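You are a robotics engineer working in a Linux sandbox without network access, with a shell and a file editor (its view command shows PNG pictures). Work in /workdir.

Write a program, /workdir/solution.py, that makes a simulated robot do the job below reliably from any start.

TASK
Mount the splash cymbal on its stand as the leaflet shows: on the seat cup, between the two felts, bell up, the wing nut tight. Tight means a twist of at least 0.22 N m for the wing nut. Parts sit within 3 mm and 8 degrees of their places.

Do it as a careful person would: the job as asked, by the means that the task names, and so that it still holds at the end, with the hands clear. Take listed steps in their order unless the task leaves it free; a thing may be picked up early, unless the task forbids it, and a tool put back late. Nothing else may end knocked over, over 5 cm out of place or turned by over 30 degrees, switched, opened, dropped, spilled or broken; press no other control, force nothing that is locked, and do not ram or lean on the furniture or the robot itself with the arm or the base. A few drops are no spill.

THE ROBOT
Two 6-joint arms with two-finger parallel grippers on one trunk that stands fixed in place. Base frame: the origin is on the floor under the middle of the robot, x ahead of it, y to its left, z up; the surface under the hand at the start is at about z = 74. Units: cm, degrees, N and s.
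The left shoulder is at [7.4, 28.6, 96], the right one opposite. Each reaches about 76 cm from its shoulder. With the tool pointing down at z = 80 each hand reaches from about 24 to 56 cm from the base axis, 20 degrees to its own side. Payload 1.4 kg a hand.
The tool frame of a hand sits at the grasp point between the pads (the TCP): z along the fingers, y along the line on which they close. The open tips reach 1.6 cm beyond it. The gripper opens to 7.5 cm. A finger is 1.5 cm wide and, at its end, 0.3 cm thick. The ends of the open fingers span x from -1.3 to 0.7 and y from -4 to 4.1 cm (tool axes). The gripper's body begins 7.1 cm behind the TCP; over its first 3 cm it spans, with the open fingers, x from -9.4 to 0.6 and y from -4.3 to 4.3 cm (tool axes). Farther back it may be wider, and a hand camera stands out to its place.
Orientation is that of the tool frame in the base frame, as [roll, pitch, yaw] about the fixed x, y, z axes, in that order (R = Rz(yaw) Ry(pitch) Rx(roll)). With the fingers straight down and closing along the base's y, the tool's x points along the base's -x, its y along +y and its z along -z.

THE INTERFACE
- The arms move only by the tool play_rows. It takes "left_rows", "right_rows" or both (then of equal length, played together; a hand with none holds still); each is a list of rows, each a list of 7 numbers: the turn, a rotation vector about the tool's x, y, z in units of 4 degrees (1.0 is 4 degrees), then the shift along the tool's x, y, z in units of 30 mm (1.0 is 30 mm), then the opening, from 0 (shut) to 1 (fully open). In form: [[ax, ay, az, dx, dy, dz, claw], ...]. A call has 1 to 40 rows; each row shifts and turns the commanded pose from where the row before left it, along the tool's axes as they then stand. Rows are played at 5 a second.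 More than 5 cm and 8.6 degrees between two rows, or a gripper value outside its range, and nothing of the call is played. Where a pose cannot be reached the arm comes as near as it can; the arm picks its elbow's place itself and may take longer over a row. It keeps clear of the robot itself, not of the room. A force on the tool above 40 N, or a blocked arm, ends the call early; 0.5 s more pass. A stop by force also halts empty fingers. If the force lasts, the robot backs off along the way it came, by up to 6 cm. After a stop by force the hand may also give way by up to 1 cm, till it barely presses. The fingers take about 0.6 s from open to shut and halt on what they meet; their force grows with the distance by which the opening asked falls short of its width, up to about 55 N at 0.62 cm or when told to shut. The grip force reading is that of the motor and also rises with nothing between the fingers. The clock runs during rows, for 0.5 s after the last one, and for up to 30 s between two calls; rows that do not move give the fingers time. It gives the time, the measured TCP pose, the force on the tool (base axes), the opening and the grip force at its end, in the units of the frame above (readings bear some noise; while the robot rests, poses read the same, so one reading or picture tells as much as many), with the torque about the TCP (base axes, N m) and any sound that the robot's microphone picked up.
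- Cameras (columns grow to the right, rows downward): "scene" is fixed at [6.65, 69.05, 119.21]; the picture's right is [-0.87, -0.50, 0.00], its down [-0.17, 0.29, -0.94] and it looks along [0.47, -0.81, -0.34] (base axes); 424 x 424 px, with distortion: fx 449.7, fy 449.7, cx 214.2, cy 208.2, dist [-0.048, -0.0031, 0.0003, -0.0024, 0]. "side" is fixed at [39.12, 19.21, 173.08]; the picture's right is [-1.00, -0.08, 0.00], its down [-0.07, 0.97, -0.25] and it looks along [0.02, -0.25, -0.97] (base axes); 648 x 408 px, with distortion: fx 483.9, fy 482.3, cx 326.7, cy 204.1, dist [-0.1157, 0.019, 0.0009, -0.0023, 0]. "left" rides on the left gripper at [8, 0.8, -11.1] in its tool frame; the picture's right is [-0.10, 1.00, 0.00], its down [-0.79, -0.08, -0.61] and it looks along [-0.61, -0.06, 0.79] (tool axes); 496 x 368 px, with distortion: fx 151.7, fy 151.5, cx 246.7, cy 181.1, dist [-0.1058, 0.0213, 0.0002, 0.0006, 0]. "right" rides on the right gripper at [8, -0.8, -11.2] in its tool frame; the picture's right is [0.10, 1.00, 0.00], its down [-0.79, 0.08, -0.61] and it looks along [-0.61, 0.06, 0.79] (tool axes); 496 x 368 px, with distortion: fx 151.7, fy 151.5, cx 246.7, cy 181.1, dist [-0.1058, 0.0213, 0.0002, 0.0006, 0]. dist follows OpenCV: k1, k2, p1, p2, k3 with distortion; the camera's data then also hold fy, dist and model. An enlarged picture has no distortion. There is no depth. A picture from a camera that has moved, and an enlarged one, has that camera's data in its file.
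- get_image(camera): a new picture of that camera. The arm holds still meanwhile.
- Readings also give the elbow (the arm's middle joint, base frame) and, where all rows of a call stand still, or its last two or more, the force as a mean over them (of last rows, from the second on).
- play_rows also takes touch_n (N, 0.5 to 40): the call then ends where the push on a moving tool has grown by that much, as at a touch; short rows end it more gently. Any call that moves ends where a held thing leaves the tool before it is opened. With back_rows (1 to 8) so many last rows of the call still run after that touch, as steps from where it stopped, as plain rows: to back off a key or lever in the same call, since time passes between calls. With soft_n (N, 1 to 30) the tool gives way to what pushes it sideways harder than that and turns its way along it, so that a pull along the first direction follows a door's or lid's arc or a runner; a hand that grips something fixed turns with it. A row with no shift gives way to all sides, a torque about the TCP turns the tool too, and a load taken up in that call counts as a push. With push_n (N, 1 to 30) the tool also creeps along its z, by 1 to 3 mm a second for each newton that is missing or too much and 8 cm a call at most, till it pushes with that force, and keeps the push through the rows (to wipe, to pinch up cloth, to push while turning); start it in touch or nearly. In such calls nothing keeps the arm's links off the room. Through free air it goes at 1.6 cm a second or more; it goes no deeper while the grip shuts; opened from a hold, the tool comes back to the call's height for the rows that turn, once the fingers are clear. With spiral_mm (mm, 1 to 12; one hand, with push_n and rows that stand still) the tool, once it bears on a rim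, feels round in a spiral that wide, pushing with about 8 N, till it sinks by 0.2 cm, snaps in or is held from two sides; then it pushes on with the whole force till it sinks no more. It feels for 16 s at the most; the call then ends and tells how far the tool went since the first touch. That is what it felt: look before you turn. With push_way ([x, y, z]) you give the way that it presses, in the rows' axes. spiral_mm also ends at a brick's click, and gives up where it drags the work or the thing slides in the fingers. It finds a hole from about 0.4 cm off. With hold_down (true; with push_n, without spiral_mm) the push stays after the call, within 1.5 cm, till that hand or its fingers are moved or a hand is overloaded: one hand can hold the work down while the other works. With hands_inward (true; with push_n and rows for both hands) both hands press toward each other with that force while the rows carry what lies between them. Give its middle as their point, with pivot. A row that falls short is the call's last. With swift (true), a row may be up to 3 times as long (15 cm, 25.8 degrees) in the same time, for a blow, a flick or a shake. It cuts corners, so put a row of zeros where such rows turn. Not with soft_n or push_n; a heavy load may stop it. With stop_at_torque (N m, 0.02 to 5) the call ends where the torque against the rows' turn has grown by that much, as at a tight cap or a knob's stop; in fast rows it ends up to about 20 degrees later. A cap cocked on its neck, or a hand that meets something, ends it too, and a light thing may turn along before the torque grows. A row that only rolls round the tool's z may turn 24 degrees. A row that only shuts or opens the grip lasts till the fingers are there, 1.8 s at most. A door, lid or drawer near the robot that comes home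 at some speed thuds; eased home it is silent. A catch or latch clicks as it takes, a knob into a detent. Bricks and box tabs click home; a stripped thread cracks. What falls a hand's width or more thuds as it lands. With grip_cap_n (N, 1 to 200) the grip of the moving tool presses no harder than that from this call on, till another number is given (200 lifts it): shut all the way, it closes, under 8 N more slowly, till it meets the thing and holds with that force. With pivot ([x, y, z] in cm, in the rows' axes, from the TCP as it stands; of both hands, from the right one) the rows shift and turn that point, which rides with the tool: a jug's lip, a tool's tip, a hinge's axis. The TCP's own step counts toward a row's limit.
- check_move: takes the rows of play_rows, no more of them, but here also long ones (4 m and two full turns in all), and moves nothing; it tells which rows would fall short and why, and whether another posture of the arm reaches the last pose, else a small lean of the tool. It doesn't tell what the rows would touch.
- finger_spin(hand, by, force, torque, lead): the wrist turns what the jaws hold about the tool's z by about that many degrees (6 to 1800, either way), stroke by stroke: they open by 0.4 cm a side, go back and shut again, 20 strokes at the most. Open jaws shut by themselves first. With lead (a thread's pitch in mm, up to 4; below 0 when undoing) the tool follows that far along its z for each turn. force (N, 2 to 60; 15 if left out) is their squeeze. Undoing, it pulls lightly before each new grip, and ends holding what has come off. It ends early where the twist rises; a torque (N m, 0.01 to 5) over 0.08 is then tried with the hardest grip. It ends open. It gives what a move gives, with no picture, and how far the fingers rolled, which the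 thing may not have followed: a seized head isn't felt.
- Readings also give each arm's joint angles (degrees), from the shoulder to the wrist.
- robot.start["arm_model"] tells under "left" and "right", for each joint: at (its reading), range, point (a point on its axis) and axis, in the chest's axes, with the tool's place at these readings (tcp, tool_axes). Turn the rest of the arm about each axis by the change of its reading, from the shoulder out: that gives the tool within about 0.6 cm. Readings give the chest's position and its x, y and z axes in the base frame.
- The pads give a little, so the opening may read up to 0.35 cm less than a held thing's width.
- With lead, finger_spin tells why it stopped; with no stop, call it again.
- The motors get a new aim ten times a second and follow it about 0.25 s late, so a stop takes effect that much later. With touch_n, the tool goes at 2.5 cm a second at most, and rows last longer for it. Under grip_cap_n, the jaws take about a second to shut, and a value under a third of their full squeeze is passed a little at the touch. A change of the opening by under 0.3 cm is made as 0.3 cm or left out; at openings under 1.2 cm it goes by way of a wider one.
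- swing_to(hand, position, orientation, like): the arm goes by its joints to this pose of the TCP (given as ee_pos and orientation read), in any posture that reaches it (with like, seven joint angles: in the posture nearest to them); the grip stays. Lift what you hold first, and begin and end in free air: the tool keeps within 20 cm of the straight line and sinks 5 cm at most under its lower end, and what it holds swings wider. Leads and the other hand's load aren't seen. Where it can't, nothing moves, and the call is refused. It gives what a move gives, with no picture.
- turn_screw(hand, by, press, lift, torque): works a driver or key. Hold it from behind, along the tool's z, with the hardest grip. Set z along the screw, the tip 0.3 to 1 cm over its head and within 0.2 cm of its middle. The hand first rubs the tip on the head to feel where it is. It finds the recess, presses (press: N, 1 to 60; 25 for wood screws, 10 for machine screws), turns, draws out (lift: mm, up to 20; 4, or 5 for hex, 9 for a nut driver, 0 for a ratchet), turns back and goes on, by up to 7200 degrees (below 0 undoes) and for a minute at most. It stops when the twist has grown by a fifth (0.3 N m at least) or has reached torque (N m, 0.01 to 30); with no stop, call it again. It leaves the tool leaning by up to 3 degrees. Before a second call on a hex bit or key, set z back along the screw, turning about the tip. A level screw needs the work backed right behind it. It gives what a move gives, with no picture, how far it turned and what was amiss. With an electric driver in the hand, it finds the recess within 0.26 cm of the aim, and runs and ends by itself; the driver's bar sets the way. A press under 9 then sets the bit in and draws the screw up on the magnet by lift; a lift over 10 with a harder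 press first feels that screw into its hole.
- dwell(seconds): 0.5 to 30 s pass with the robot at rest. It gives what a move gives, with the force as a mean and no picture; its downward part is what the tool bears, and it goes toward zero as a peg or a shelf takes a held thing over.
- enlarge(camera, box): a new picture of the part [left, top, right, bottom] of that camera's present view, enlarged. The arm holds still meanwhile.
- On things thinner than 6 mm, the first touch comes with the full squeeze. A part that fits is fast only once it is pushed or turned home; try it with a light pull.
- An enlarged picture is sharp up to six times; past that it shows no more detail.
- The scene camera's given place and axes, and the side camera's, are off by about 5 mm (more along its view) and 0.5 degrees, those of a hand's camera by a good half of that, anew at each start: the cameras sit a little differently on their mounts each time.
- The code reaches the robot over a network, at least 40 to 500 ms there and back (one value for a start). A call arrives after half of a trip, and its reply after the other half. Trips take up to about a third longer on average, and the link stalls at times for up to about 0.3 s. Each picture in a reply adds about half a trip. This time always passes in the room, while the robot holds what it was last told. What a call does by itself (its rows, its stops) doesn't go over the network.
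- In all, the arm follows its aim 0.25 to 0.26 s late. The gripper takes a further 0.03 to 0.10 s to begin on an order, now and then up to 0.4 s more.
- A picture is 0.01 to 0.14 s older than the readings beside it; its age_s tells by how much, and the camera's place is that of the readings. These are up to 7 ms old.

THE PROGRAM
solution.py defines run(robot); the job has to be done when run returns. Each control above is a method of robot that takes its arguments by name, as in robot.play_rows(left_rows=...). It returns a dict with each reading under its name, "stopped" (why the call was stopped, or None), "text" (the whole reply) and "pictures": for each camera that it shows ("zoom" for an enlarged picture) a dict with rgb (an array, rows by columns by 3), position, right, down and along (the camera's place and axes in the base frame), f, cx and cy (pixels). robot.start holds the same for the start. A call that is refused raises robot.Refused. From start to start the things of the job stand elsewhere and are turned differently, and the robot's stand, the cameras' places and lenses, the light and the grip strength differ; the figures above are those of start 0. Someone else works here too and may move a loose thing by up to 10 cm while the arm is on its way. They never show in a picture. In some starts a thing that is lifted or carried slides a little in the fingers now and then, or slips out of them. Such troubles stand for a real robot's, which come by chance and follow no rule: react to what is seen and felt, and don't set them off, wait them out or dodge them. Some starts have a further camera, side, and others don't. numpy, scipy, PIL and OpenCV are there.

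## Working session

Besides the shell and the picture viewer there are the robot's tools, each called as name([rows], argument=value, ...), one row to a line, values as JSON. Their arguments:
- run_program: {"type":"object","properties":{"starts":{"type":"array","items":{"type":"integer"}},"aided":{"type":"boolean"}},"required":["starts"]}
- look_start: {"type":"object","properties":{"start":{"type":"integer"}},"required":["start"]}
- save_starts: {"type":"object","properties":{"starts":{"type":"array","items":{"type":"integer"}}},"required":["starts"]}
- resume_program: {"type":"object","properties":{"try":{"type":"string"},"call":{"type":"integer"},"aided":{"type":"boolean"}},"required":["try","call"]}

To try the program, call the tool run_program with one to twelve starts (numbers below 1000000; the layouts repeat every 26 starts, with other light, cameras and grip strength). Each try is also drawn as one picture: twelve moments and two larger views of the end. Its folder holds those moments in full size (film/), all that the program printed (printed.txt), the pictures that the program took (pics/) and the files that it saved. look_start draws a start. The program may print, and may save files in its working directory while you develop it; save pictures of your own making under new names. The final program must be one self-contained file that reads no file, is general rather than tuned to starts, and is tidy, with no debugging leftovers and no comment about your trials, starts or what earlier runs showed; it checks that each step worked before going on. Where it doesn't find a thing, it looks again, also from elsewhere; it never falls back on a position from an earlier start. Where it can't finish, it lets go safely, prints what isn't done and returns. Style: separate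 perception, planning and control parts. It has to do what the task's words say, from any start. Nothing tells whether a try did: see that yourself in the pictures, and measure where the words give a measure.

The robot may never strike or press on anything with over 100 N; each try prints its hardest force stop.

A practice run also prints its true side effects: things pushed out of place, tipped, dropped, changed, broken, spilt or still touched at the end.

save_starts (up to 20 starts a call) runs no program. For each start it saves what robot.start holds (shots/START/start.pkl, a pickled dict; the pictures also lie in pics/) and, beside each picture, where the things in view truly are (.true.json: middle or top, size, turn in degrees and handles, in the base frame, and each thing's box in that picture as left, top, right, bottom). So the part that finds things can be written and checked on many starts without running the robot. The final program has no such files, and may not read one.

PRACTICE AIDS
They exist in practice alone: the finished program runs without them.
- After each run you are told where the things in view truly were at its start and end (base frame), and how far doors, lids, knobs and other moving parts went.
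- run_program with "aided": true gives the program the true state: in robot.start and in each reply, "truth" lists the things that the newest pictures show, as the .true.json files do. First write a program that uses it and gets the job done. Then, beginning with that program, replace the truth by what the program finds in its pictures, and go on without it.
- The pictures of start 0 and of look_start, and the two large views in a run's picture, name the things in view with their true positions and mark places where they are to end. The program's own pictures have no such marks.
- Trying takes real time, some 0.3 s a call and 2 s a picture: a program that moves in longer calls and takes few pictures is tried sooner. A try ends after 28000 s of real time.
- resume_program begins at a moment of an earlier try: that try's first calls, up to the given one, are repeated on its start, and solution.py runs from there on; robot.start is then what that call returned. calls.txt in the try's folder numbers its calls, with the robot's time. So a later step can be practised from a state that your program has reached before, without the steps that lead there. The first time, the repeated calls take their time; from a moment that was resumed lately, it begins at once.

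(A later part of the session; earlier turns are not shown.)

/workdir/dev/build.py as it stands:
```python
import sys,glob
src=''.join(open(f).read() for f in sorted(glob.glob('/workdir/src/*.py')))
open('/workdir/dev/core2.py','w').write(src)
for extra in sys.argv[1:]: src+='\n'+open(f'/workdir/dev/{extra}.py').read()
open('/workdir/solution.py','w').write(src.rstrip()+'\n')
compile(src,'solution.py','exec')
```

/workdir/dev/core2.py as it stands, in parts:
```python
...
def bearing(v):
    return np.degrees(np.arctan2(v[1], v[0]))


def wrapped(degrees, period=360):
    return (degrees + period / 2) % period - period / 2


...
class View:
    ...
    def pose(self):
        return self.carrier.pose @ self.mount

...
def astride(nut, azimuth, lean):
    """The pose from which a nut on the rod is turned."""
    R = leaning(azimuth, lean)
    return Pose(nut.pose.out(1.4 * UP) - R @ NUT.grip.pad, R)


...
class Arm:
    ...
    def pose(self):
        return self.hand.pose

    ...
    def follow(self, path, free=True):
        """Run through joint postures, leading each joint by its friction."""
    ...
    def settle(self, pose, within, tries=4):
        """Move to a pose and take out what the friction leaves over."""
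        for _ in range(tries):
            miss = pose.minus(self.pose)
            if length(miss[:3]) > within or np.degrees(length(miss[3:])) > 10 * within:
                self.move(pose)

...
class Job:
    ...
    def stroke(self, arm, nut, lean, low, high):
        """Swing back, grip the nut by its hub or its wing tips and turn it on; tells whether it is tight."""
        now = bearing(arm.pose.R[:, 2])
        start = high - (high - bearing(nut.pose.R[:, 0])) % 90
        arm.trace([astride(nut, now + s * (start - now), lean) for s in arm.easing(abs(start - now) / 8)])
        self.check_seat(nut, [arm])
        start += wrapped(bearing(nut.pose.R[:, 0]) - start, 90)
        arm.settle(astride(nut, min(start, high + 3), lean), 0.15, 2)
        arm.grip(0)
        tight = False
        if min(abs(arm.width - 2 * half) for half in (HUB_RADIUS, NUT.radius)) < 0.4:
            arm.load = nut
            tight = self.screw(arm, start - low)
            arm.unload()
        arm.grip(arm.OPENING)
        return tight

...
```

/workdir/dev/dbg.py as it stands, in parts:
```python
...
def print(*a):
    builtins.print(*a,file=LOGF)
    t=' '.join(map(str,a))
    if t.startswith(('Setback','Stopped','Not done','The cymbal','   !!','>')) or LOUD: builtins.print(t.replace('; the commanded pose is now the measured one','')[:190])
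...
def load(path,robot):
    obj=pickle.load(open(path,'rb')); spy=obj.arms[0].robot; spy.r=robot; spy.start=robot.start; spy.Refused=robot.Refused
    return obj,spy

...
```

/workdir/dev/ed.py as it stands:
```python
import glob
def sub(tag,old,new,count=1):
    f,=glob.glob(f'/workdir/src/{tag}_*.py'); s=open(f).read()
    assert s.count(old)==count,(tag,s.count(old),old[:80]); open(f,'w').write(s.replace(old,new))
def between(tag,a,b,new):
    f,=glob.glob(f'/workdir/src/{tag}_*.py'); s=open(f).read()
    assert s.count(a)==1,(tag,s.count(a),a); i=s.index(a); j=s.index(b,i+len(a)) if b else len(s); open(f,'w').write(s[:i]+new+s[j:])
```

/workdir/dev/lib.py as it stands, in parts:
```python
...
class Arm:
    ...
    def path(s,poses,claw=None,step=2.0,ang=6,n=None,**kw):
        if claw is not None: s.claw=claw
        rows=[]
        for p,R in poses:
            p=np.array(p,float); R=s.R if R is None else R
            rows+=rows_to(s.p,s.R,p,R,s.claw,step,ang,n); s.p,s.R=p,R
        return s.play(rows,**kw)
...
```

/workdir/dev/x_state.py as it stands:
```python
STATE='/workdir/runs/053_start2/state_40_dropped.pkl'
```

run_program(starts=[130,131,132,133,134,135,136,137,138,139,140,141], aided=true)

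```text
start 130: the program ran to its end; ended at 928 s after 638 calls; force stops 0; side effects: none; picture: runs/056_start130/film.png
truly, at the start (base frame, cm): seat cup middle [40.5, -15.5, 76.7], turned -90.0 degrees; cymbal felt middle [50.0, -15.5, 75.5], turned -90.0 degrees; splash cymbal middle [45.0, 15.0, 80.4], turned -90.0 degrees; cymbal felt middle [47.8, -22.2, 75.5], turned -54.0 degrees; wing nut middle [40.0, -24.0, 76.1], turned -65.0 degrees; cymbal stand middle [45.0, -3.0, 83.3], turned -90.0 degrees; grey parts board middle [45.0, -3.0, 77.8], turned -90.0 degrees
truly, at the end (base frame, cm): seat cup middle [45.2, -3.0, 88.9], turned -79.0 degrees; cymbal felt middle [45.3, -3.0, 88.6], turned -77.0 degrees; splash cymbal middle [45.3, -3.0, 88.7], turned -101.0 degrees; cymbal felt middle [45.3, -3.0, 90.0], turned -32.0 degrees; wing nut middle [45.1, -3.0, 91.9], turned -54.0 degrees; address label middle [41.3, 64.0, 81.5], turned -90.0 degrees; label feeder middle [45.6, 64.0, 77.7], turned -90.0 degrees; cymbal stand middle [45.1, -3.0, 83.3], turned -91.0 degrees
The cymbal is mounted.

start 131: the program ran to its end; ended at 1057 s after 637 calls; force stops 0; side effects: none; picture: runs/056_start131/film.png
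truly, at the start (base frame, cm): seat cup middle [45.5, -15.5, 76.7], turned -90.0 degrees; cymbal felt middle [55.1, -17.3, 75.5], turned 28.0 degrees; splash cymbal middle [50.0, 15.0, 80.4], turned -90.0 degrees; cymbal felt middle [54.0, -24.0, 75.5], turned -90.0 degrees; wing nut middle [45.0, -24.0, 76.1], turned -65.0 degrees; cymbal stand middle [50.0, -3.0, 83.3], turned -90.0 degrees; grey parts board middle [50.0, -3.0, 77.8], turned -90.0 degrees
truly, at the end (base frame, cm): seat cup middle [50.3, -2.9, 88.9], turned -82.0 degrees; cymbal felt middle [50.3, -2.9, 88.6], turned 18.0 degrees; splash cymbal middle [50.4, -2.9, 88.7], turned -68.0 degrees; cymbal felt middle [50.4, -2.9, 90.0], turned -71.0 degrees; wing nut middle [50.2, -2.9, 91.9], turned -51.0 degrees; address label middle [46.3, 64.0, 81.5], turned -90.0 degrees; label feeder middle [50.6, 64.0, 77.7], turned -90.0 degrees
Setback: the felt is not where it was.
The cymbal is mounted.

start 132: the program ran to its end; ended at 878 s after 637 calls; force stops 0; side effects: none; picture: runs/056_start132/film.png
truly, at the start (base frame, cm): seat cup middle [45.5, -10.5, 76.7], turned -90.0 degrees; cymbal felt middle [55.3, -8.7, 75.5], turned 7.0 degrees; splash cymbal middle [50.0, 20.0, 80.4], turned -90.0 degrees; cymbal felt middle [52.5, -18.6, 75.5], turned 59.0 degrees; wing nut middle [45.0, -19.0, 76.1], turned -65.0 degrees; cymbal stand middle [50.0, 2.0, 83.3], turned -90.0 degrees; grey parts board middle [50.0, 2.0, 77.8], turned -90.0 degrees
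truly, at the end (base frame, cm): seat cup middle [49.7, 1.9, 88.9], turned -80.0 degrees; cymbal felt middle [49.8, 1.8, 88.6], turned 35.0 degrees; splash cymbal middle [49.8, 1.9, 88.7], turned -94.0 degrees; cymbal felt middle [49.8, 1.9, 90.0], turned 96.0 degrees; wing nut middle [49.7, 1.8, 91.9], turned -43.0 degrees; address label middle [46.3, 69.0, 81.5], turned -90.0 degrees
   !! 601 ['stopped in row 4 (left hand): the held thing left the tool']
Setback: the wing nut left the fingers.
> lost wing nut at [49.14  2.18 90.94] w 2.76 from [ 45.43 -18.63  76.05] stand [50.44  2.11] now [49.8, 1.7, 91.9] yaw-40.0 tilt1
The cymbal is mounted.

start 133: the program ran to its end; ended at 889 s after 653 calls; force stops 0; side effects: none; picture: runs/056_start133/film.png
truly, at the start (base frame, cm): seat cup middle [41.7, -10.3, 76.7], turned -16.0 degrees; cymbal felt middle [50.0, -10.5, 75.5], turned -90.0 degrees; splash cymbal middle [45.0, 20.0, 80.4], turned -90.0 degrees; cymbal felt middle [49.0, -19.0, 75.5], turned -90.0 degrees; wing nut middle [40.0, -19.0, 76.1], turned -65.0 degrees; cymbal stand middle [45.0, 2.0, 83.3], turned -90.0 degrees; grey parts board middle [45.0, 2.0, 77.8], turned -90.0 degrees
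truly, at the end (base frame, cm): seat cup middle [45.1, 1.9, 88.9], turned -3.0 degrees; cymbal felt middle [45.1, 1.8, 88.6], turned -78.0 degrees; splash cymbal middle [45.2, 1.8, 88.7], turned -102.0 degrees; cymbal felt middle [45.1, 1.8, 90.0], turned -69.0 degrees; wing nut middle [45.1, 1.9, 91.9], turned -38.0 degrees; address label middle [41.3, 69.0, 81.5], turned -90.0 degrees; label feeder middle [45.6, 69.0, 77.7], turned -90.0 degrees; cymbal stand middle [45.1, 1.9, 83.3], turned -91.0 degrees
The cymbal is mounted.

start 134: the program ran to its end; ended at 898 s after 688 calls; force stops 0; side effects: none; picture: runs/056_start134/film.png
truly, at the start (base frame, cm): seat cup middle [39.7, -7.1, 76.7], turned -104.0 degrees; cymbal felt middle [50.0, -5.5, 75.5], turned -90.0 degrees; splash cymbal middle [45.0, 25.0, 80.4], turned -90.0 degrees; cymbal felt middle [47.3, -12.1, 75.5], turned 96.0 degrees; wing nut middle [40.0, -14.0, 76.1], turned -65.0 degrees; cymbal stand middle [45.0, 7.0, 83.3], turned -90.0 degrees; grey parts board middle [45.0, 7.0, 77.8], turned -90.0 degrees
truly, at the end (base frame, cm): seat cup middle [45.1, 6.9, 88.9], turned -98.0 degrees; cymbal felt middle [45.1, 6.9, 88.6], turned -89.0 degrees; splash cymbal middle [45.1, 6.9, 88.7], turned -114.0 degrees; cymbal felt middle [45.1, 6.8, 90.0], turned 116.0 degrees; wing nut middle [45.0, 7.0, 91.9], turned -35.0 degrees; cymbal stand middle [45.0, 7.0, 83.3], turned -91.0 degrees; grey parts board middle [45.0, 7.0, 77.8], turned -90.0 degrees; address label middle [41.3, 74.0, 81.5], turned -90.0 degrees
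The cymbal is mounted.

start 135: the program ran to its end; ended at 851 s after 656 calls; force stops 0; side effects: none; picture: runs/056_start135/film.png
truly, at the start (base frame, cm): seat cup middle [35.5, -5.5, 76.7], turned -90.0 degrees; cymbal felt middle [45.0, -5.5, 75.5], turned -90.0 degrees; splash cymbal middle [40.0, 25.0, 80.4], turned -90.0 degrees; cymbal felt middle [42.5, -11.6, 75.5], turned -135.0 degrees; wing nut middle [35.0, -14.0, 76.1], turned -65.0 degrees; cymbal stand middle [40.0, 7.0, 83.3], turned -90.0 degrees; grey parts board middle [40.0, 7.0, 77.8], turned -90.0 degrees
truly, at the end (base frame, cm): seat cup middle [40.1, 6.8, 88.9], turned -80.0 degrees; cymbal felt middle [40.2, 6.8, 88.6], turned -64.0 degrees; splash cymbal middle [40.1, 6.7, 88.7], turned -117.0 degrees; cymbal felt middle [40.1, 6.7, 90.0], turned -115.0 degrees; wing nut middle [40.1, 6.9, 91.9], turned -36.0 degrees; cymbal stand middle [40.1, 6.9, 83.3], turned -91.0 degrees; grey parts board middle [40.0, 7.0, 77.8], turned -90.0 degrees; address label middle [36.3, 74.0, 81.5], turned -90.0 degrees
Setback: the right arm does not reach a pose.
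The cymbal is mounted.

start 136: the program ran to its end; ended at 993 s after 646 calls; force stops 0; side effects: none; picture: runs/056_start136/film.png
truly, at the start (base frame, cm): seat cup middle [37.0, -6.3, 76.7], turned -19.0 degrees; cymbal felt middle [45.0, -5.5, 75.5], turned -90.0 degrees; splash cymbal middle [40.0, 25.0, 80.4], turned -90.0 degrees; cymbal felt middle [42.6, -15.4, 75.5], turned 73.0 degrees; wing nut middle [35.0, -14.0, 76.1], turned -65.0 degrees; cymbal stand middle [40.0, 7.0, 83.3], turned -90.0 degrees; grey parts board middle [40.0, 7.0, 77.8], turned -90.0 degrees; leaflet middle [73.0, -0.6, 87.3], turned -91.0 degrees
truly, at the end (base frame, cm): seat cup middle [40.1, 6.9, 88.9], turned -13.0 degrees; cymbal felt middle [40.1, 7.0, 88.6], turned -55.0 degrees; splash cymbal middle [40.2, 7.0, 88.7], turned -118.0 degrees; cymbal felt middle [40.2, 7.0, 90.0], turned 110.0 degrees; wing nut middle [40.1, 6.9, 91.9], turned -29.0 degrees; cymbal stand middle [40.1, 6.9, 83.3], turned -91.0 degrees; grey parts board middle [40.0, 7.0, 77.8], turned -90.0 degrees
The cymbal is mounted.

start 137: the program ran to its end; ended at 924 s after 647 calls; force stops 0; side effects: none; picture: runs/056_start137/film.png
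truly, at the start (base frame, cm): seat cup middle [41.4, -6.7, 76.7], turned 14.0 degrees; cymbal felt middle [50.0, -5.5, 75.5], turned -90.0 degrees; splash cymbal middle [45.0, 25.0, 80.4], turned -90.0 degrees; cymbal felt middle [50.8, -12.1, 75.5], turned -4.0 degrees; wing nut middle [40.0, -14.0, 76.1], turned -65.0 degrees; cymbal stand middle [45.0, 7.0, 83.3], turned -90.0 degrees; grey parts board middle [45.0, 7.0, 77.8], turned -90.0 degrees
truly, at the end (base frame, cm): seat cup middle [45.3, 6.9, 88.9], turned 28.0 degrees; cymbal felt middle [45.3, 6.8, 88.6], turned -101.0 degrees; splash cymbal middle [45.3, 6.8, 88.7], turned -106.0 degrees; cymbal felt middle [45.3, 6.8, 90.0], turned 22.0 degrees; wing nut middle [45.2, 7.0, 91.9], turned -31.0 degrees; cymbal stand middle [45.2, 7.0, 83.3], turned -91.0 degrees; grey parts board middle [45.1, 7.0, 77.8], turned -90.0 degrees; address label middle [41.3, 74.0, 81.5], turned -90.0 degrees
Setback: the seat cup is not where it was.
The cymbal is mounted.

start 138: the program ran to its end; ended at 972 s after 707 calls; force stops 0; side effects: none; picture: runs/056_start138/film.png
truly, at the start (base frame, cm): seat cup middle [41.3, -10.6, 76.7], turned 149.0 degrees; cymbal felt middle [50.0, -10.5, 75.5], turned -90.0 degrees; splash cymbal middle [45.0, 20.0, 80.4], turned -90.0 degrees; cymbal felt middle [49.0, -19.0, 75.5], turned -90.0 degrees; wing nut middle [40.9, -21.1, 75.8], turned -122.0 degrees; cymbal stand middle [45.0, 2.0, 83.3], turned -90.0 degrees; grey parts board middle [45.0, 2.0, 77.8], turned -90.0 degrees
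truly, at the end (base frame, cm): seat cup middle [45.2, 1.8, 88.9], turned 163.0 degrees; cymbal felt middle [45.2, 1.7, 88.6], turned -66.0 degrees; splash cymbal middle [45.2, 1.7, 88.7], turned -104.0 degrees; cymbal felt middle [45.2, 1.7, 90.0], turned -61.0 degrees; wing nut middle [45.2, 1.9, 91.9], turned 141.0 degrees; address label middle [41.3, 69.0, 81.5], turned -90.0 degrees; label feeder middle [45.6, 69.0, 77.7], turned -90.0 degrees
Setback: the seat cup is not where it was.
Setback: the wing nut is not where it was.
   !! 227 ['stopped in row 6 (right hand): the held thing left the tool']
Setback: the wing nut left the fingers.
> lost wing nut at [ 41.39 -20.58  79.46] w 0.0 from [ 41.21 -20.86  75.82] stand [45.36  1.94] now [40.7, -20.9, 75.8] yaw-109.0 tilt90
The cymbal is mounted.

start 139: the program ran to its end; ended at 996 s after 653 calls; force stops 0; side effects: none; picture: runs/056_start139/film.png
truly, at the start (base frame, cm): seat cup middle [45.5, -10.5, 76.7], turned -90.0 degrees; cymbal felt middle [55.0, -10.5, 75.5], turned -90.0 degrees; splash cymbal middle [50.0, 20.0, 80.4], turned -90.0 degrees; cymbal felt middle [52.2, -18.7, 75.5], turned -63.0 degrees; wing nut middle [45.0, -19.0, 76.1], turned -65.0 degrees; cymbal stand middle [50.0, 2.0, 83.3], turned -90.0 degrees; grey parts board middle [50.0, 2.0, 77.8], turned -90.0 degrees
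truly, at the end (base frame, cm): seat cup middle [50.3, 1.8, 88.9], turned -57.0 degrees; cymbal felt middle [50.3, 1.8, 88.6], turned -64.0 degrees; splash cymbal middle [50.3, 1.8, 88.7], turned -88.0 degrees; cymbal felt middle [50.2, 1.8, 90.0], turned -33.0 degrees; wing nut middle [50.2, 1.9, 91.9], turned -38.0 degrees; address label middle [46.3, 69.0, 81.5], turned -90.0 degrees
Setback: the seat cup is not where it was.
The cymbal is mounted.

start 140: the program ran to its end; ended at 987 s after 703 calls; force stops 0; side effects: none; picture: runs/056_start140/film.png
truly, at the start (base frame, cm): seat cup middle [40.5, -15.5, 76.7], turned -90.0 degrees; cymbal felt middle [50.0, -15.5, 75.5], turned -90.0 degrees; splash cymbal middle [45.0, 15.0, 80.4], turned -90.0 degrees; cymbal felt middle [49.0, -24.0, 75.5], turned -90.0 degrees; wing nut middle [40.5, -23.4, 75.8], turned 112.0 degrees; cymbal stand middle [45.0, -3.0, 83.3], turned -90.0 degrees; grey parts board middle [45.0, -3.0, 77.8], turned -90.0 degrees
truly, at the end (base frame, cm): seat cup middle [45.2, -3.0, 88.9], turned -77.0 degrees; cymbal felt middle [45.3, -3.0, 88.6], turned -74.0 degrees; splash cymbal middle [45.3, -3.0, 88.7], turned -100.0 degrees; cymbal felt middle [45.3, -3.0, 90.0], turned -67.0 degrees; wing nut middle [45.2, -3.0, 91.9], turned 137.0 degrees; address label middle [41.3, 64.0, 81.5], turned -90.0 degrees; label feeder middle [45.6, 64.0, 77.7], turned -90.0 degrees; cymbal stand middle [45.2, -3.0, 83.3], turned -91.0 degrees
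Setback: the felt is not where it was.
The cymbal is mounted.

start 141: the program ran to its end; ended at 1080 s after 652 calls; force stops 0; side effects: none; picture: runs/056_start141/film.png
truly, at the start (base frame, cm): seat cup middle [44.3, -19.3, 76.7], turned -155.0 degrees; cymbal felt middle [55.0, -20.5, 75.5], turned -90.0 degrees; splash cymbal middle [50.0, 10.0, 80.4], turned -90.0 degrees; cymbal felt middle [54.0, -29.0, 75.5], turned -90.0 degrees; wing nut middle [45.0, -29.0, 76.1], turned -65.0 degrees; cymbal stand middle [50.0, -8.0, 83.3], turned -90.0 degrees; grey parts board middle [50.0, -8.0, 77.8], turned -90.0 degrees
truly, at the end (base frame, cm): seat cup middle [50.1, -8.0, 88.9], turned -151.0 degrees; cymbal felt middle [50.2, -8.0, 88.6], turned -93.0 degrees; splash cymbal middle [50.2, -8.0, 88.7], turned -69.0 degrees; cymbal felt middle [50.2, -8.0, 90.0], turned -61.0 degrees; wing nut middle [50.0, -7.9, 91.9], turned -52.0 degrees; address label middle [46.3, 59.0, 81.5], turned -90.0 degrees; label feeder middle [50.6, 59.0, 77.7], turned -90.0 degrees; cymbal stand middle [50.0, -7.9, 83.3], turned -91.0 degrees; grey parts board middle [50.0, -8.0, 77.8], turned -90.0 degrees
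   !! 75 ['stopped in row 11 (right hand): the held thing left the tool']
Setback: the felt left the fingers.
> lost felt at [ 55.81 -20.07  96.06] w 0.5 from [ 55.6  -20.23  75.53] stand [50.45 -7.84] now [56.1, -19.9, 75.5] yaw-100.0 tilt0 [54.0, -29.0, 75.5] yaw-90.0 tilt0
The cymbal is mounted.
```

```bash
cd /workdir && grep -n "" runs/056_start132/log.txt | tail -32 | cut -c1-260; echo ------; grep -n -B14 -A14 "does not reach" runs/056_start135/log.txt | cut -c1-260
```

```text
85:#458 gauge wing nut True 0.81 rod 0.85 hole [ 0.04  0.03 -0.77] t1.6 y-77 d [0.05 0.03 0.05] | truth [50.0, 2.0, 92.2] y102.0 t0 tint [0.19 0.18]
86:#468 screw l False az13 l33 -> az-78 l32 w 4.44 T [-0.01  0.06  0.03  0.05  0.08  0.05  0.01  0.04] Fz 12.5 lat 2.3 [50.0, 2.0, 83.4] yaw-91.0 tilt0
87:#472 gauge wing nut True 0.70 rod 0.88 hole [ 0.09  0.02 -0.81] t1.7 y-169 d [ 0.09  0.03 -0.  ] | truth [50.0, 2.0, 92.2] y11.0 t0 tint [0.25 0.31]
88:#481 screw l False az13 l33 -> az-75 l32 w 1.78 T [-0.06  0.07  0.06  0.07  0.03  0.07  0.05] Fz 12.2 lat 2.5 [50.0, 2.0, 83.3] yaw-91.0 tilt0
89:#485 gauge wing nut True 0.81 rod 0.85 hole [ 0.04  0.04 -0.83] t1.6 y103 d [0.04 0.04 0.04] | truth [50.0, 2.0, 92.1] y-77.0 t0 tint [0.18 0.18]
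90:#495 screw l False az14 l33 -> az-77 l32 w 4.44 T [-0.06  0.05  0.06  0.03  0.09  0.08  0.03  0.06] Fz 11.9 lat 2.5 [50.0, 2.0, 83.3] yaw-91.0 tilt0
91:#499 gauge wing nut True 0.72 rod 0.85 hole [ 0.08  0.03 -0.87] t1.7 y12 d [0.08 0.03 0.03] | truth [50.0, 2.0, 92.1] y-168.0 t0 tint [0.28 0.29]
92:#508 screw l False az14 l33 -> az-76 l32 w 1.78 T [0.02 0.05 0.04 0.06 0.06 0.07 0.04] Fz 11.9 lat 3.0 [50.0, 2.0, 83.3] yaw-91.0 tilt0
93:#512 gauge wing nut True 0.79 rod 0.88 hole [ 0.04  0.04 -0.89] t1.5 y-76 d [0.04 0.04 0.09] | truth [50.0, 2.0, 92.1] y103.0 t0 tint [0.19 0.18]
94:#522 screw l False az13 l33 -> az-78 l31 w 4.44 T [-0.05  0.02  0.    0.07  0.05  0.06  0.03 -0.01] Fz 12.7 lat 3.2 [50.0, 2.0, 83.4] yaw-91.0 tilt0
95:#526 gauge wing nut True 0.70 rod 0.88 hole [ 0.08  0.04 -0.94] t1.8 y-168 d [ 0.07  0.04 -0.02] | truth [50.0, 2.0, 92.0] y12.0 t0 tint [0.3  0.26]
96:#535 screw l False az13 l33 -> az-75 l32 w 1.78 T [0.   0.06 0.05 0.09 0.07 0.08 0.06] Fz 12.9 lat 1.9 [50.0, 2.0, 83.3] yaw-91.0 tilt0
97:#539 gauge wing nut True 0.79 rod 0.88 hole [ 0.04  0.03 -0.95] t1.6 y104 d [0.03 0.04 0.05] | truth [50.0, 2.0, 92.0] y-77.0 t0 tint [0.19 0.18]
98:#549 screw l False az14 l33 -> az-77 l32 w 4.44 T [-0.05  0.07  0.08  0.07  0.04  0.03  0.05  0.05] Fz 12.9 lat 4.3 [50.0, 2.0, 83.3] yaw-91.0 tilt0
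99:#553 gauge wing nut True 0.73 rod 0.88 hole [ 0.06  0.03 -1.  ] t1.7 y12 d [ 0.06  0.03 -0.  ] | truth [50.0, 2.0, 92.0] y-168.0 t0 tint [0.28 0.22]
100:#562 screw l False az13 l33 -> az-76 l32 w 1.78 T [-0.01  0.06  0.    0.02  0.    0.04  0.08] Fz 13.1 lat 2.7 [50.0, 2.0, 83.3] yaw-91.0 tilt0
101:#566 gauge wing nut True 0.77 rod 0.88 hole [-0.13  0.01 -0.94] t0.8 y-77 d [-0.13  0.01  0.06] | truth [50.0, 2.0, 91.9] y103.0 t0 tint [0.18 0.18]
102:#578 screw l False az13 l33 -> az-77 l31 w 4.44 T [-0.05  0.04  0.08  0.08  0.05  0.02 -0.01  0.05] Fz 13.2 lat 2.5 [50.0, 2.0, 83.4] yaw-91.0 tilt0
103:#582 gauge wing nut True 0.67 rod 0.90 hole [ 0.06  0.02 -1.05] t1.6 y-167 d [ 0.06  0.02 -0.05] | truth [50.0, 2.0, 91.9] y13.0 t0 tint [0.29 0.24]
104:#593 screw l False az13 l33 -> az-76 l32 w 1.68 T [0.02 0.06 0.09 0.21 0.1  0.15 0.38 0.4  0.37] Fz 13.1 lat 2.3 [50.0, 2.0, 83.4] yaw-91.0 tilt0
105:#597 gauge wing nut True 0.79 rod 0.98 hole [-0.06 -0.01 -1.05] t1.1 y132 d [-0.06 -0.   -0.05] | truth [50.0, 2.0, 91.9] y-48.0 t0 tint [0.18 0.17]
106:   !! 601 ['stopped in row 4 (left hand): the held thing left the tool; the commanded pose is now the measured one']
107:Setback: the wing nut left the fingers.
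108:> lost wing nut at [49.14  2.18 90.94] w 2.76 from [ 45.43 -18.63  76.05] stand [50.44  2.11] now [49.8, 1.7, 91.9] yaw-40.0 tilt1
109:#613 gauge wing nut True 0.69 rod 0.67 hole [-0.15  0.06 -0.96] t0.5 y139 d [-0.37 -0.04  0.04] | truth [49.7, 1.8, 91.9] y-40.0 t0 tint [0.16 0.19] [0.14 0.12]
110:#619 gauge wing nut True 0.73 rod 0.70 hole [ 0.11 -0.09 -1.09] t0.9 y140 d [ 0.03 -0.11 -0.12] | truth [49.7, 1.8, 91.9] y-40.0 t0 tint [0.24 0.17]
111:#623 gauge wing nut True 0.72 rod 0.88 hole [ 0.04 -0.02 -1.04] t0.9 y139 d [ 0.03 -0.01 -0.04] | truth [49.7, 1.8, 91.9] y-40.0 t0 tint [0.31 0.17]
112:#629 screw l True az-41 l33 -> az-70 l32 w 1.68 T [-0.07 -0.04 -0.02  0.38] Fz 13.7 lat 2.3 [49.7, 1.8, 83.3] yaw-88.0 tilt0
113:#634 gauge wing nut True 0.75 rod 0.88 hole [ 0.05 -0.15 -1.18] t1.8 y138 d [ 0.03 -0.15 -0.18] | truth [49.7, 1.8, 91.9] y-43.0 t0 tint [0.21 0.28]
114:saved 634 withdraw
115:The cymbal is mounted.
116:#636 end 878.0
------
43-#204 gauge felt True 0.75 rod 0.93 hole [-0.2  -0.5   1.85] t2.0 y45 d [-0.03 -0.08 -0.06] | truth [39.8, 6.5, 94.2] y-118.0 t2 tint [0.53 0.13] [0.34 0.08]
44-#213 gauge felt True 0.73 rod 0.95 hole [-0.04  0.13  0.61] t0.5 y50 d [ 0.   -0.01  0.03] | truth [40.0, 7.1, 92.9] y-113.0 t0 tint [0.55 0.12] [0.42 0.11]
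45-#221 gauge felt True 0.72 rod 0.91 hole [-0.08  0.12 -1.11] t1.7 y49 d [-0.1  -0.05  0.04] | truth [40.0, 7.2, 91.2] y-114.0 t2 tint [0.54 0.12] [0.44 0.1 ]
46-#221 lower True az49 l31 F [0.0, 0.1, 0.5] w 3.32
47-#227 gauge felt True 0.60 rod 0.90 hole [ 0.07  0.04 -2.42] t0.2 y49 d [0.05 0.01 0.03] | truth [40.0, 7.0, 90.0] y-114.0 t0 tint [0.65 0.13] [0.45 0.08]
48-saved 227 fasten4
49-#234 confirm wing nut r az23 l32 True 0.76 [ 0.03 -0.08  0.07] t1 [array([0.09, 0.14], dtype=float32)]
50-#242 take True w 4.49 F [-0.8, -0.5, 0.7] off [-0.09  0.06 -0.09]
51-#250 gauge wing nut True 0.66 rod 0.73 hole [ 0.26 -0.18  2.02] t1.5 y-177 d [ 0.16 -0.05  0.  ] | truth [40.3, 6.6, 94.9] y4.0 t1 tint [0.13 0.19] [0.13 0.14]
52-#260 gauge wing nut True 0.72 rod 0.81 hole [-0.02 -0.1   0.16] t0.5 y-177 d [-0.01 -0.04 -0.06] | truth [40.0, 6.8, 93.0] y4.0 t2 tint [0.13 0.28] [0.11 0.27]
53-#266 gauge wing nut True 0.75 rod 0.80 hole [-0.03  0.11 -0.19] t1.5 y-177 d [ 0.06 -0.05  0.07] | truth [40.0, 7.0, 92.6] y4.0 t0 tint [0.16 0.32] [0.1  0.27]
54-#266 lower True az96 l28 F [2.2, 1.8, 0.1] w 4.48
55-#276 screw r False az96 l28 -> az-15 l28 w 4.48 T [-0.06  0.08  0.05  0.03  0.08  0.04  0.06  0.    0.03] Fz 1.3 lat 4.5 [40.0, 7.0, 83.3] yaw-90.0 tilt0
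56-#278 engage True [0.06]
57:Setback: the right arm does not reach a pose.
58-#286 look l board 0.98 stand 0.33 d [0.01 0.02 0.01] [ 0.07  0.03 -0.02]
59-#287 gauge wing nut True 0.76 rod 0.45 hole [ 0.12 -0.12 -0.37] t2.0 y71 d [ 0.1  -0.11 -0.06] | truth [40.0, 7.0, 92.6] y-106.0 t0 tint [0.16 0.28]
60-#291 gauge wing nut True 0.78 rod 0.78 hole [ 0.09 -0.04 -0.35] t1.8 y73 d [ 0.12 -0.07  0.02] | truth [40.0, 7.0, 92.6] y-106.0 t0 tint [0.16 0.17]
61-#300 screw l False az-16 l33 -> az-82 l32 w 4.44 T [0.   0.05 0.04 0.03 0.06 0.06] Fz 2.8 lat 3.4 [40.0, 7.0, 83.3] yaw-90.0 tilt0
62-#304 gauge wing nut True 0.69 rod 0.93 hole [ 0.01 -0.   -0.37] t0.4 y8 d [ 0.07 -0.01  0.02] | truth [40.0, 7.0, 92.6] y-172.0 t0 tint [0.22 0.3 ]
63-#315 screw l False az9 l33 -> az-82 l32 w 1.76 T [-0.03  0.06  0.04  0.05  0.05  0.03  0.04  0.03] Fz 1.1 lat 3.1 [40.0, 7.0, 83.3] yaw-90.0 tilt0
64-#319 gauge wing nut True 0.77 rod 0.97 hole [-0.13 -0.01 -0.34] t1.0 y-82 d [-0.09 -0.01  0.1 ] | truth [40.0, 7.0, 92.6] y98.0 t0 tint [0.17 0.2 ]
65-#331 screw l False az9 l33 -> az-81 l33 w 4.45 T [0.   0.06 0.05 0.06 0.02 0.07 0.08 0.05] Fz 1.6 lat 3.4 [40.0, 7.0, 83.3] yaw-90.0 tilt0
66-#335 gauge wing nut True 0.78 rod 0.90 hole [-0.03  0.   -0.42] t1.6 y-173 d [-0.   0.  -0.1] | truth [40.0, 7.0, 92.5] y7.0 t0 tint [0.25 0.34]
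67-#346 screw l False az8 l33 -> az-82 l32 w 1.76 T [0.01 0.02 0.   0.06 0.05 0.05 0.04] Fz 3.5 lat 5.1 [40.0, 7.0, 83.3] yaw-90.0 tilt0
68-#350 gauge wing nut True 0.78 rod 0.93 hole [-0.14 -0.01 -0.36] t1.1 y98 d [-0.13 -0.02  0.11] | truth [40.0, 7.0, 92.5] y-82.0 t0 tint [0.15 0.18]
69-#362 screw l False az8 l33 -> az-82 l33 w 4.47 T [-0.03  0.09  0.04  0.05  0.04  0.07  0.03  0.05] Fz 1.5 lat 3.7 [40.0, 7.0, 83.3] yaw-90.0 tilt0
70-#366 gauge wing nut True 0.79 rod 0.93 hole [ 0.03  0.   -0.5 ] t1.6 y8 d [ 0.04  0.   -0.08] | truth [40.0, 7.0, 92.5] y-172.0 t0 tint [0.25 0.3 ]
71-#377 screw l False az9 l33 -> az-82 l33 w 1.76 T [-0.04  0.03  0.08  0.01  0.02  0.06  0.08  0.02] Fz 1.4 lat 4.0 [40.0, 7.0, 83.3] yaw-90.0 tilt0
```

```bash
cd /workdir && sed -n '592,612p' runs/056_start132/calls.txt | cut -c1-420; ls runs/056_start132; ls runs/056_start132/pics | tail -30; ls runs/056_start132/ov | tail -20
```

```text
592 807.3 s play_rows
593 808.7 s play_rows
594 810.1 s play_rows
595 814.7 s play_rows
596 814.8 s get_image
597 815.0 s enlarge
598 817.5 s play_rows
599 818.9 s play_rows
600 820.5 s play_rows
601 821.9 s play_rows
602 822.0 s get_image
603 822.1 s get_image
604 823.6 s play_rows
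605 824.8 s play_rows
606 826.4 s play_rows
607 828.4 s play_rows
608 833.0 s play_rows
609 837.6 s play_rows
610 837.7 s get_image
611 837.9 s get_image
612 838.1 s enlarge
calls.txt
film
film.png
follow.pkl
log.txt
ov
pics
printed.txt
solution.py
state_0_survey.pkl
state_102_mount2.pkl
state_14_mount0.pkl
state_155_mount3.pkl
state_197_fasten4.pkl
state_60_mount1.pkl
state_634_withdraw.pkl
633_zoom.json
633_zoom.png
648_left.json
648_left.png
649_zoom.json
649_zoom.png
654_left.json
654_left.png
655_right.json
655_right.png
662_right.json
662_right.png
663_left.json
663_left.png
664_zoom.json
664_zoom.png
665_zoom.json
665_zoom.png
670_left.json
670_left.png
671_zoom.json
671_zoom.png
675_left.json
675_left.png
676_zoom.json
676_zoom.png
686_left.json
686_left.png
687_zoom.json
687_zoom.png
048_gauge.jpg
049_gauge.jpg
050_gauge.jpg
051_gauge.jpg
052_gauge.jpg
053_gauge.jpg
054_gauge.jpg
055_gauge.jpg
056_confirm.jpg
057_look.jpg
058_gauge.jpg
059_gauge.jpg
060_gauge.jpg
061_gauge.jpg
062_gauge.jpg
063_gauge.jpg
064_gauge.jpg
065_gauge.jpg
066_gauge.jpg
067_gauge.jpg
```

```bash
cd /workdir && for s in 130 131 133 134 135 136 137 138 139 140 141; do echo $s; grep screw runs/056_start$s/log.txt | tail -3 | cut -c1-200; done
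```

```text
130
#603 screw r False az78 l33 -> az-12 l33 w 4.44 T [0.   0.06 0.04 0.04 0.02 0.03 0.05 0.02] Fz 12.9 lat 3.4 [45.1, -3.0, 83.3] yaw-91.0 tilt0
#618 screw r False az79 l33 -> az-12 l33 w 1.77 T [0.   0.07 0.01 0.07 0.04 0.01 0.04 0.02] Fz 13.0 lat 3.4 [45.1, -3.0, 83.3] yaw-91.0 tilt0
#630 screw r True az78 l33 -> az35 l33 w 4.47 T [-0.09  0.06  0.2   0.39  0.46] Fz 13.6 lat 2.1 [45.1, -3.0, 83.3] yaw-91.0 tilt0
131
#601 screw r False az75 l33 -> az-14 l33 w 4.44 T [0.03 0.04 0.08 0.03 0.02 0.05 0.05] Fz 13.3 lat 3.5 [50.2, -2.9, 83.3] yaw-91.0 tilt0
#617 screw r False az76 l33 -> az-14 l33 w 1.77 T [ 0.02  0.06  0.05 -0.01  0.02  0.    0.02  0.06] Fz 13.7 lat 4.2 [50.2, -2.9, 83.3] yaw-91.0 tilt0
#629 screw r True az79 l33 -> az44 l34 w 4.44 T [-0.02  0.14  0.31  0.38  0.56] Fz 12.7 lat 3.5 [50.2, -2.9, 83.3] yaw-91.0 tilt0
133
#613 screw l False az8 l33 -> az-80 l33 w 1.78 T [-0.03  0.08  0.07  0.01 -0.02  0.02 -0.02] Fz 12.6 lat 3.2 [45.1, 1.9, 83.3] yaw-91.0 tilt0
#628 screw l False az11 l33 -> az-79 l32 w 4.46 T [-0.03  0.06  0.07  0.06  0.02  0.05  0.07  0.04] Fz 12.5 lat 3.6 [45.1, 1.9, 83.3] yaw-91.0 tilt0
#644 screw l True az11 l33 -> az-62 l32 w 1.67 T [-0.01  0.07  0.04  0.26  0.24  0.34  0.38  0.42  0.56] Fz 13.1 lat 2.9 [45.1, 1.9, 83.3] yaw-91.0 tilt0
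134
#648 screw l False az15 l33 -> az-78 l32 w 1.77 T [-0.01 -0.02  0.05  0.04  0.12  0.08  0.02  0.02] Fz 11.3 lat 3.4 [45.0, 7.0, 83.3] yaw-91.0 tilt0
#663 screw l False az13 l33 -> az-76 l32 w 4.46 T [-0.05  0.02  0.03  0.02  0.01 -0.05  0.04] Fz 12.6 lat 2.1 [45.0, 7.0, 83.3] yaw-91.0 tilt0
#680 screw l True az14 l33 -> az-67 l32 w 1.71 T [-0.07  0.08  0.17 -0.01  0.2   0.3   0.39  0.4   0.48] Fz 12.2 lat 1.8 [45.0, 7.0, 83.3] yaw-91.0 tilt0
135
#617 screw l False az9 l33 -> az-82 l32 w 1.76 T [-0.05  0.03  0.04  0.03  0.06  0.02  0.04  0.02] Fz 13.1 lat 2.9 [40.1, 6.9, 83.3] yaw-91.0 tilt0
#632 screw l False az10 l33 -> az-81 l32 w 4.47 T [0.03 0.07 0.02 0.11 0.07 0.05 0.   0.06] Fz 12.1 lat 3.3 [40.1, 6.9, 83.3] yaw-91.0 tilt0
#647 screw l True az9 l33 -> az-62 l32 w 1.67 T [-0.04  0.13  0.11  0.12  0.27  0.38  0.43  0.62] Fz 13.0 lat 3.4 [40.1, 6.9, 83.3] yaw-91.0 tilt0
136
#612 screw r False az96 l33 -> az6 l32 w 4.47 T [0.04 0.06 0.08 0.03 0.06 0.06 0.05 0.04] Fz 12.4 lat 3.3 [40.1, 6.9, 83.3] yaw-91.0 tilt0
#627 screw r False az96 l33 -> az5 l32 w 1.77 T [0.01 0.02 0.07 0.08 0.03 0.05 0.01 0.03] Fz 12.7 lat 2.0 [40.1, 6.9, 83.3] yaw-91.0 tilt0
#638 screw r True az96 l33 -> az62 l34 w 4.47 T [-0.01  0.17  0.3   0.39  0.46] Fz 12.1 lat 2.9 [40.1, 6.9, 83.3] yaw-91.0 tilt0
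137
#609 screw l False az14 l33 -> az-78 l32 w 1.78 T [-0.02  0.07  0.    0.06  0.03  0.02  0.04  0.03] Fz 12.1 lat 3.2 [45.2, 7.0, 83.3] yaw-91.0 tilt0
#623 screw l False az11 l33 -> az-77 l32 w 4.46 T [0.   0.09 0.06 0.08 0.06 0.08 0.02] Fz 14.0 lat 3.0 [45.2, 6.9, 83.3] yaw-91.0 tilt0
#638 screw l True az15 l33 -> az-58 l32 w 1.68 T [0.05 0.05 0.17 0.04 0.25 0.32 0.4  0.47] Fz 14.4 lat 2.8 [45.2, 7.0, 83.3] yaw-91.0 tilt0
138
#669 screw l False az9 l33 -> az-82 l33 w 1.77 T [0.05 0.11 0.07 0.01 0.04 0.06 0.01 0.05] Fz 13.1 lat 3.2 [45.2, 1.9, 83.3] yaw-91.0 tilt0
#683 screw l False az7 l33 -> az-82 l32 w 4.47 T [0.04 0.05 0.01 0.02 0.02 0.01 0.01] Fz 13.1 lat 3.6 [45.2, 1.9, 83.3] yaw-91.0 tilt0
#698 screw l True az9 l33 -> az-64 l32 w 1.68 T [ 0.    0.09  0.13 -0.04  0.25  0.44  0.44  0.52] Fz 14.9 lat 2.8 [45.2, 1.9, 83.3] yaw-91.0 tilt0
139
#617 screw l False az12 l33 -> az-77 l32 w 1.78 T [0.   0.06 0.09 0.07 0.05 0.06 0.06] Fz 13.6 lat 4.4 [50.2, 1.9, 83.3] yaw-91.0 tilt0
#631 screw l False az13 l33 -> az-77 l33 w 4.46 T [-0.08  0.03  0.07  0.07  0.06  0.02  0.05  0.05] Fz 13.4 lat 4.8 [50.2, 1.9, 83.3] yaw-91.0 tilt0
#645 screw l True az14 l33 -> az-62 l32 w 1.66 T [0.01 0.1  0.12 0.13 0.2  0.32 0.44 0.49] Fz 13.3 lat 4.5 [50.2, 1.9, 83.3] yaw-91.0 tilt0
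140
#668 screw r False az78 l33 -> az-13 l32 w 4.44 T [-0.04  0.07  0.05  0.02  0.03 -0.01  0.03  0.  ] Fz 14.1 lat 3.7 [45.2, -3.0, 83.3] yaw-91.0 tilt0
#682 screw r False az78 l33 -> az-12 l33 w 1.78 T [0.03 0.01 0.06 0.04 0.03 0.01 0.03 0.09] Fz 13.1 lat 3.2 [45.2, -3.0, 83.3] yaw-91.0 tilt0
#695 screw r True az82 l33 -> az48 l33 w 4.44 T [0.03 0.14 0.36 0.42 0.58] Fz 11.1 lat 3.0 [45.2, -3.0, 83.3] yaw-91.0 tilt0
141
#616 screw r False az74 l33 -> az-16 l32 w 4.46 T [0.02 0.07 0.07 0.07 0.08 0.   0.01 0.06] Fz 12.6 lat 3.5 [50.0, -7.9, 83.3] yaw-91.0 tilt0
#632 screw r False az74 l33 -> az-16 l33 w 1.78 T [0.   0.04 0.02 0.04 0.05 0.09 0.08 0.08] Fz 12.4 lat 1.8 [50.0, -7.9, 83.3] yaw-91.0 tilt0
#644 screw r True az76 l33 -> az39 l34 w 4.44 T [0.01 0.12 0.31 0.4  0.49] Fz 11.0 lat 2.4 [50.0, -7.9, 83.3] yaw-91.0 tilt0
```

```bash
cd /workdir && python3 -c "
import cv2,numpy as np
d='runs/056_start132/pics/'
a=[cv2.imread(d+n) for n in ('648_left.png','649_zoom.png','654_left.png','655_right.png')]
print([x.shape for x in a])
a[2]=cv2.resize(a[2][110:294,124:372],(496,368),interpolation=cv2.INTER_CUBIC)
a=[cv2.resize(x,(620,460)) for x in a]
cv2.imwrite('/tmp/v.png',np.vstack([np.hstack(a[:2]),np.hstack(a[2:])]))
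"; python3 - <<'E'
import pickle,numpy as np
np.set_printoptions(precision=2,suppress=True,linewidth=200)
F=pickle.load(open('/workdir/runs/056_start132/follow.pkl','rb'))
for f in F:
    if 585<=f['n']<=632: print(f['n'],f['side'],f['load'],f['free'],'F',f['F'],'T',f['T'],'lag',np.degrees(f['aim']-f['q']))
E
```

```text
[(368, 496, 3), (369, 496, 3), (368, 496, 3), (368, 496, 3)]
585 left wing nut False F [1.4, -1.1, 12.3] T [0.02, 0.01, 0.06] lag [ 0.23  3.59  4.22  6.41 -2.73 -0.63]
586 left wing nut False F [1.1, -1.3, 12.8] T [-0.04, 0.01, 0.09] lag [ 0.08  3.73  4.1   7.44 -2.09 -0.84]
587 left wing nut False F [1.0, -0.4, 11.5] T [-0.09, 0.01, 0.21] lag [ 0.05  3.67  4.27  7.54 -1.19 -1.46]
588 left wing nut False F [-2.3, 0.0, 13.3] T [-0.09, -0.07, 0.1] lag [ 0.24  4.79  4.17  7.37  0.39 -0.54]
589 left wing nut False F [0.4, -0.9, 13.1] T [0.03, 0.05, 0.15] lag [ 0.08  5.08  3.46  7.54  0.78 -1.39]
590 left wing nut False F [-2.0, -0.5, 11.9] T [0.01, 0.01, 0.38] lag [ 0.06  4.74  3.95  6.22  1.47 -2.2 ]
591 left wing nut False F [-1.7, -0.1, 13.4] T [0.12, 0.25, 0.4] lag [-0.    4.84  3.7   6.12  1.47 -2.92]
592 left wing nut False F [-0.5, 0.0, 13.1] T [0.13, 0.26, 0.37] lag [-0.05  4.69  3.98  5.58  1.58 -3.03]
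595 left None True F [0.5, 0.2, 0.4] T [0.0, 0.02, -0.01] lag [ 0.77  0.2   0.93 -0.45  0.79  0.73]
598 left None True F [-2.6, 2.0, -1.8] T [-0.01, -0.02, 0.01] lag [ 0.67  0.13  0.91 -0.19  0.66  1.16]
600 left wing nut False F [-0.4, 1.9, 14.5] T [0.0, -0.07, -0.07] lag [ 0.51  4.74  4.72  3.78 -3.14  0.33]
606 left None True F [0.3, 0.7, -0.5] T [0.03, 0.0, 0.01] lag [ 0.25 -1.83 -0.24  0.07 -0.57  1.46]
607 left None True F [2.1, -2.6, -0.2] T [0.01, 0.06, -0.02] lag [ 0.21 -1.75  0.81 -1.06 -0.54  1.14]
608 left None True F [1.7, -0.6, 0.9] T [0.03, 0.0, 0.01] lag [-0.71 -1.77  2.41 -2.06 -1.78  0.45]
609 right None True F [-1.3, -0.8, 0.2] T [-0.05, 0.01, -0.01] lag [ 0.28  0.64 -0.42 -0.65  0.1   0.62]
614 right None True F [1.5, 0.0, 0.5] T [-0.03, 0.0, -0.04] lag [-0.22 -0.34  0.47  0.18 -0.46 -0.03]
616 left None True F [-0.8, 0.8, -0.7] T [-0.01, -0.02, 0.0] lag [-0.28 -2.14  1.41 -1.17 -1.37  1.06]
617 left None True F [-1.3, 1.1, -1.4] T [-0.04, 0.06, 0.0] lag [ 0.06 -0.52  0.95 -1.9  -0.72  1.22]
620 left None True F [1.6, -0.9, 0.3] T [-0.01, 0.06, -0.04] lag [ 0.21 -0.34  1.51 -1.74 -0.66  1.33]
621 left None True F [-2.3, -0.9, -0.8] T [-0.02, 0.0, 0.02] lag [-0.2  -0.3   0.46 -1.03 -1.06  0.74]
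624 left None True F [0.6, 0.2, -0.5] T [0.01, -0.02, -0.01] lag [-0.34 -2.09  0.93 -1.29 -1.35  0.87]
626 left wing nut False F [0.6, -2.2, 15.6] T [0.01, 0.13, -0.04] lag [-0.31  4.31  4.8   6.53  0.07  0.88]
627 left wing nut False F [-1.6, -0.4, 11.2] T [-0.04, -0.02, -0.02] lag [-0.35  3.89  4.45  5.47  0.24  0.17]
628 left wing nut False F [0.9, -1.7, 13.7] T [0.12, 0.15, 0.38] lag [-0.51  3.6   4.77  4.63  0.39 -2.15]
632 left None True F [0.2, -0.8, -0.6] T [0.02, 0.01, 0.03] lag [-0.46 -2.29  1.48 -1.28 -1.6   0.67]
```

View /tmp/v.png

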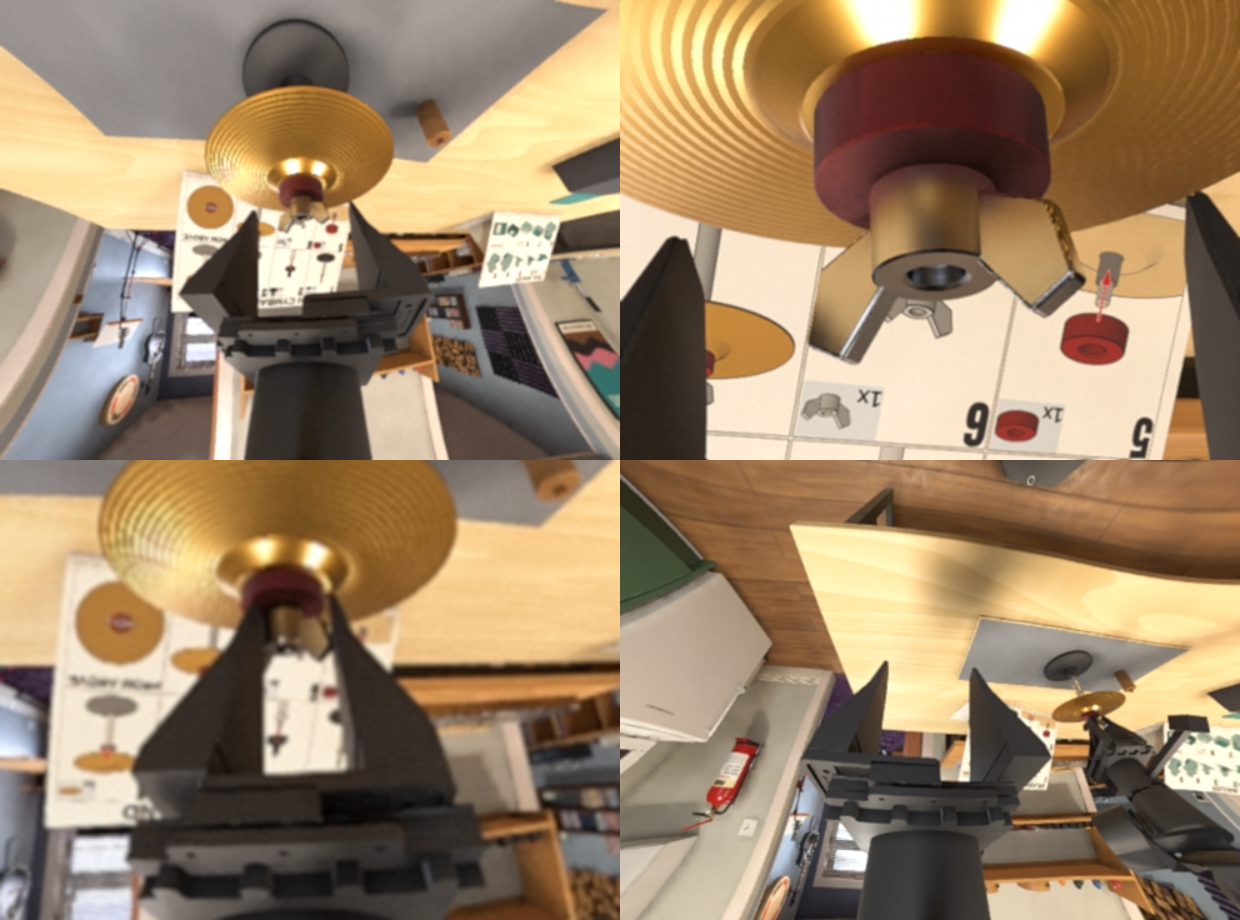

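```bash
cd /workdir && python3 - <<'E'
import sys; sys.path.insert(0,'dev')
from ed import *
sub('g','''        start += wrapped(bearing(nut.pose.R[:, 0]) - start, 90)
        arm.settle(astride(nut, min(start, high + 3), lean), 0.15, 2)
''','''        start = min(high + 8 - (high + 8 - bearing(nut.pose.R[:, 0])) % 90, high + 3)
        arm.settle(astride(nut, start, lean), 0.15, 2)
''')
E
cat dev/res.sh; cat dev/x_rec.py; sed -n '120,200p' dev/dbg.py; bash dev/res.sh 053_start0 35 x_rec
```

```text
#!/bin/bash
# res.sh RUN_START CALL [extras]
f=$(ls /workdir/runs/$1/state_$2_*.pkl | head -1); echo "STATE='$f'" > /workdir/dev/x_state.py; shift; shift; python3 /workdir/dev/build.py dbg x_state x_res "$@"; echo $f
def _do(self): self.persevere(self.mount,self.scene.cymbal)
Job.do=_do
STACK_SEAT=11.0
_fs=Scene.find_on_rod
def _f(s,part,arms):
    if part.kind is CYMBAL and not s.parts[0].mounted: part.seat=COLLAR_TOP-1.2
    return _fs(s,part,arms)
Scene.find_on_rod=_f
hook(Job,'drag',lambda r,c,j,p:print('> dragged',p.middle,tru(p)))
hook(Job,'fetch',lambda a,c,j,p:print('> fetched',a.side,al(a.pose),'scoop' if p.grip is p.kind.by_faces else 'grip','w',a.width,p.middle,f't{p.pose.tilt():.0f}',tru(p)))
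            print('> lost',a.load.kind.name,'at',a.load.middle,'w',a.width,'from',a.load.origin,'stand',j.scene.stand.pose.p[:2],'now',SPY[0].T(NAMES[a.load.kind.name]))
hook(Job,'let_go',None,_lg)
VERB=False; SAVE=True
_run=run
def run(robot):
    SPY[0]=Spy(robot); _run(SPY[0]); pickle.dump(FL,open('follow.pkl','wb')); log('end',SPY[0].r.dwell(seconds=.5)['time_s'])
def resume(robot,path):
    job,SPY[0]=load(path,robot); return job
/workdir/runs/053_start0/state_35_dropped.pkl
```

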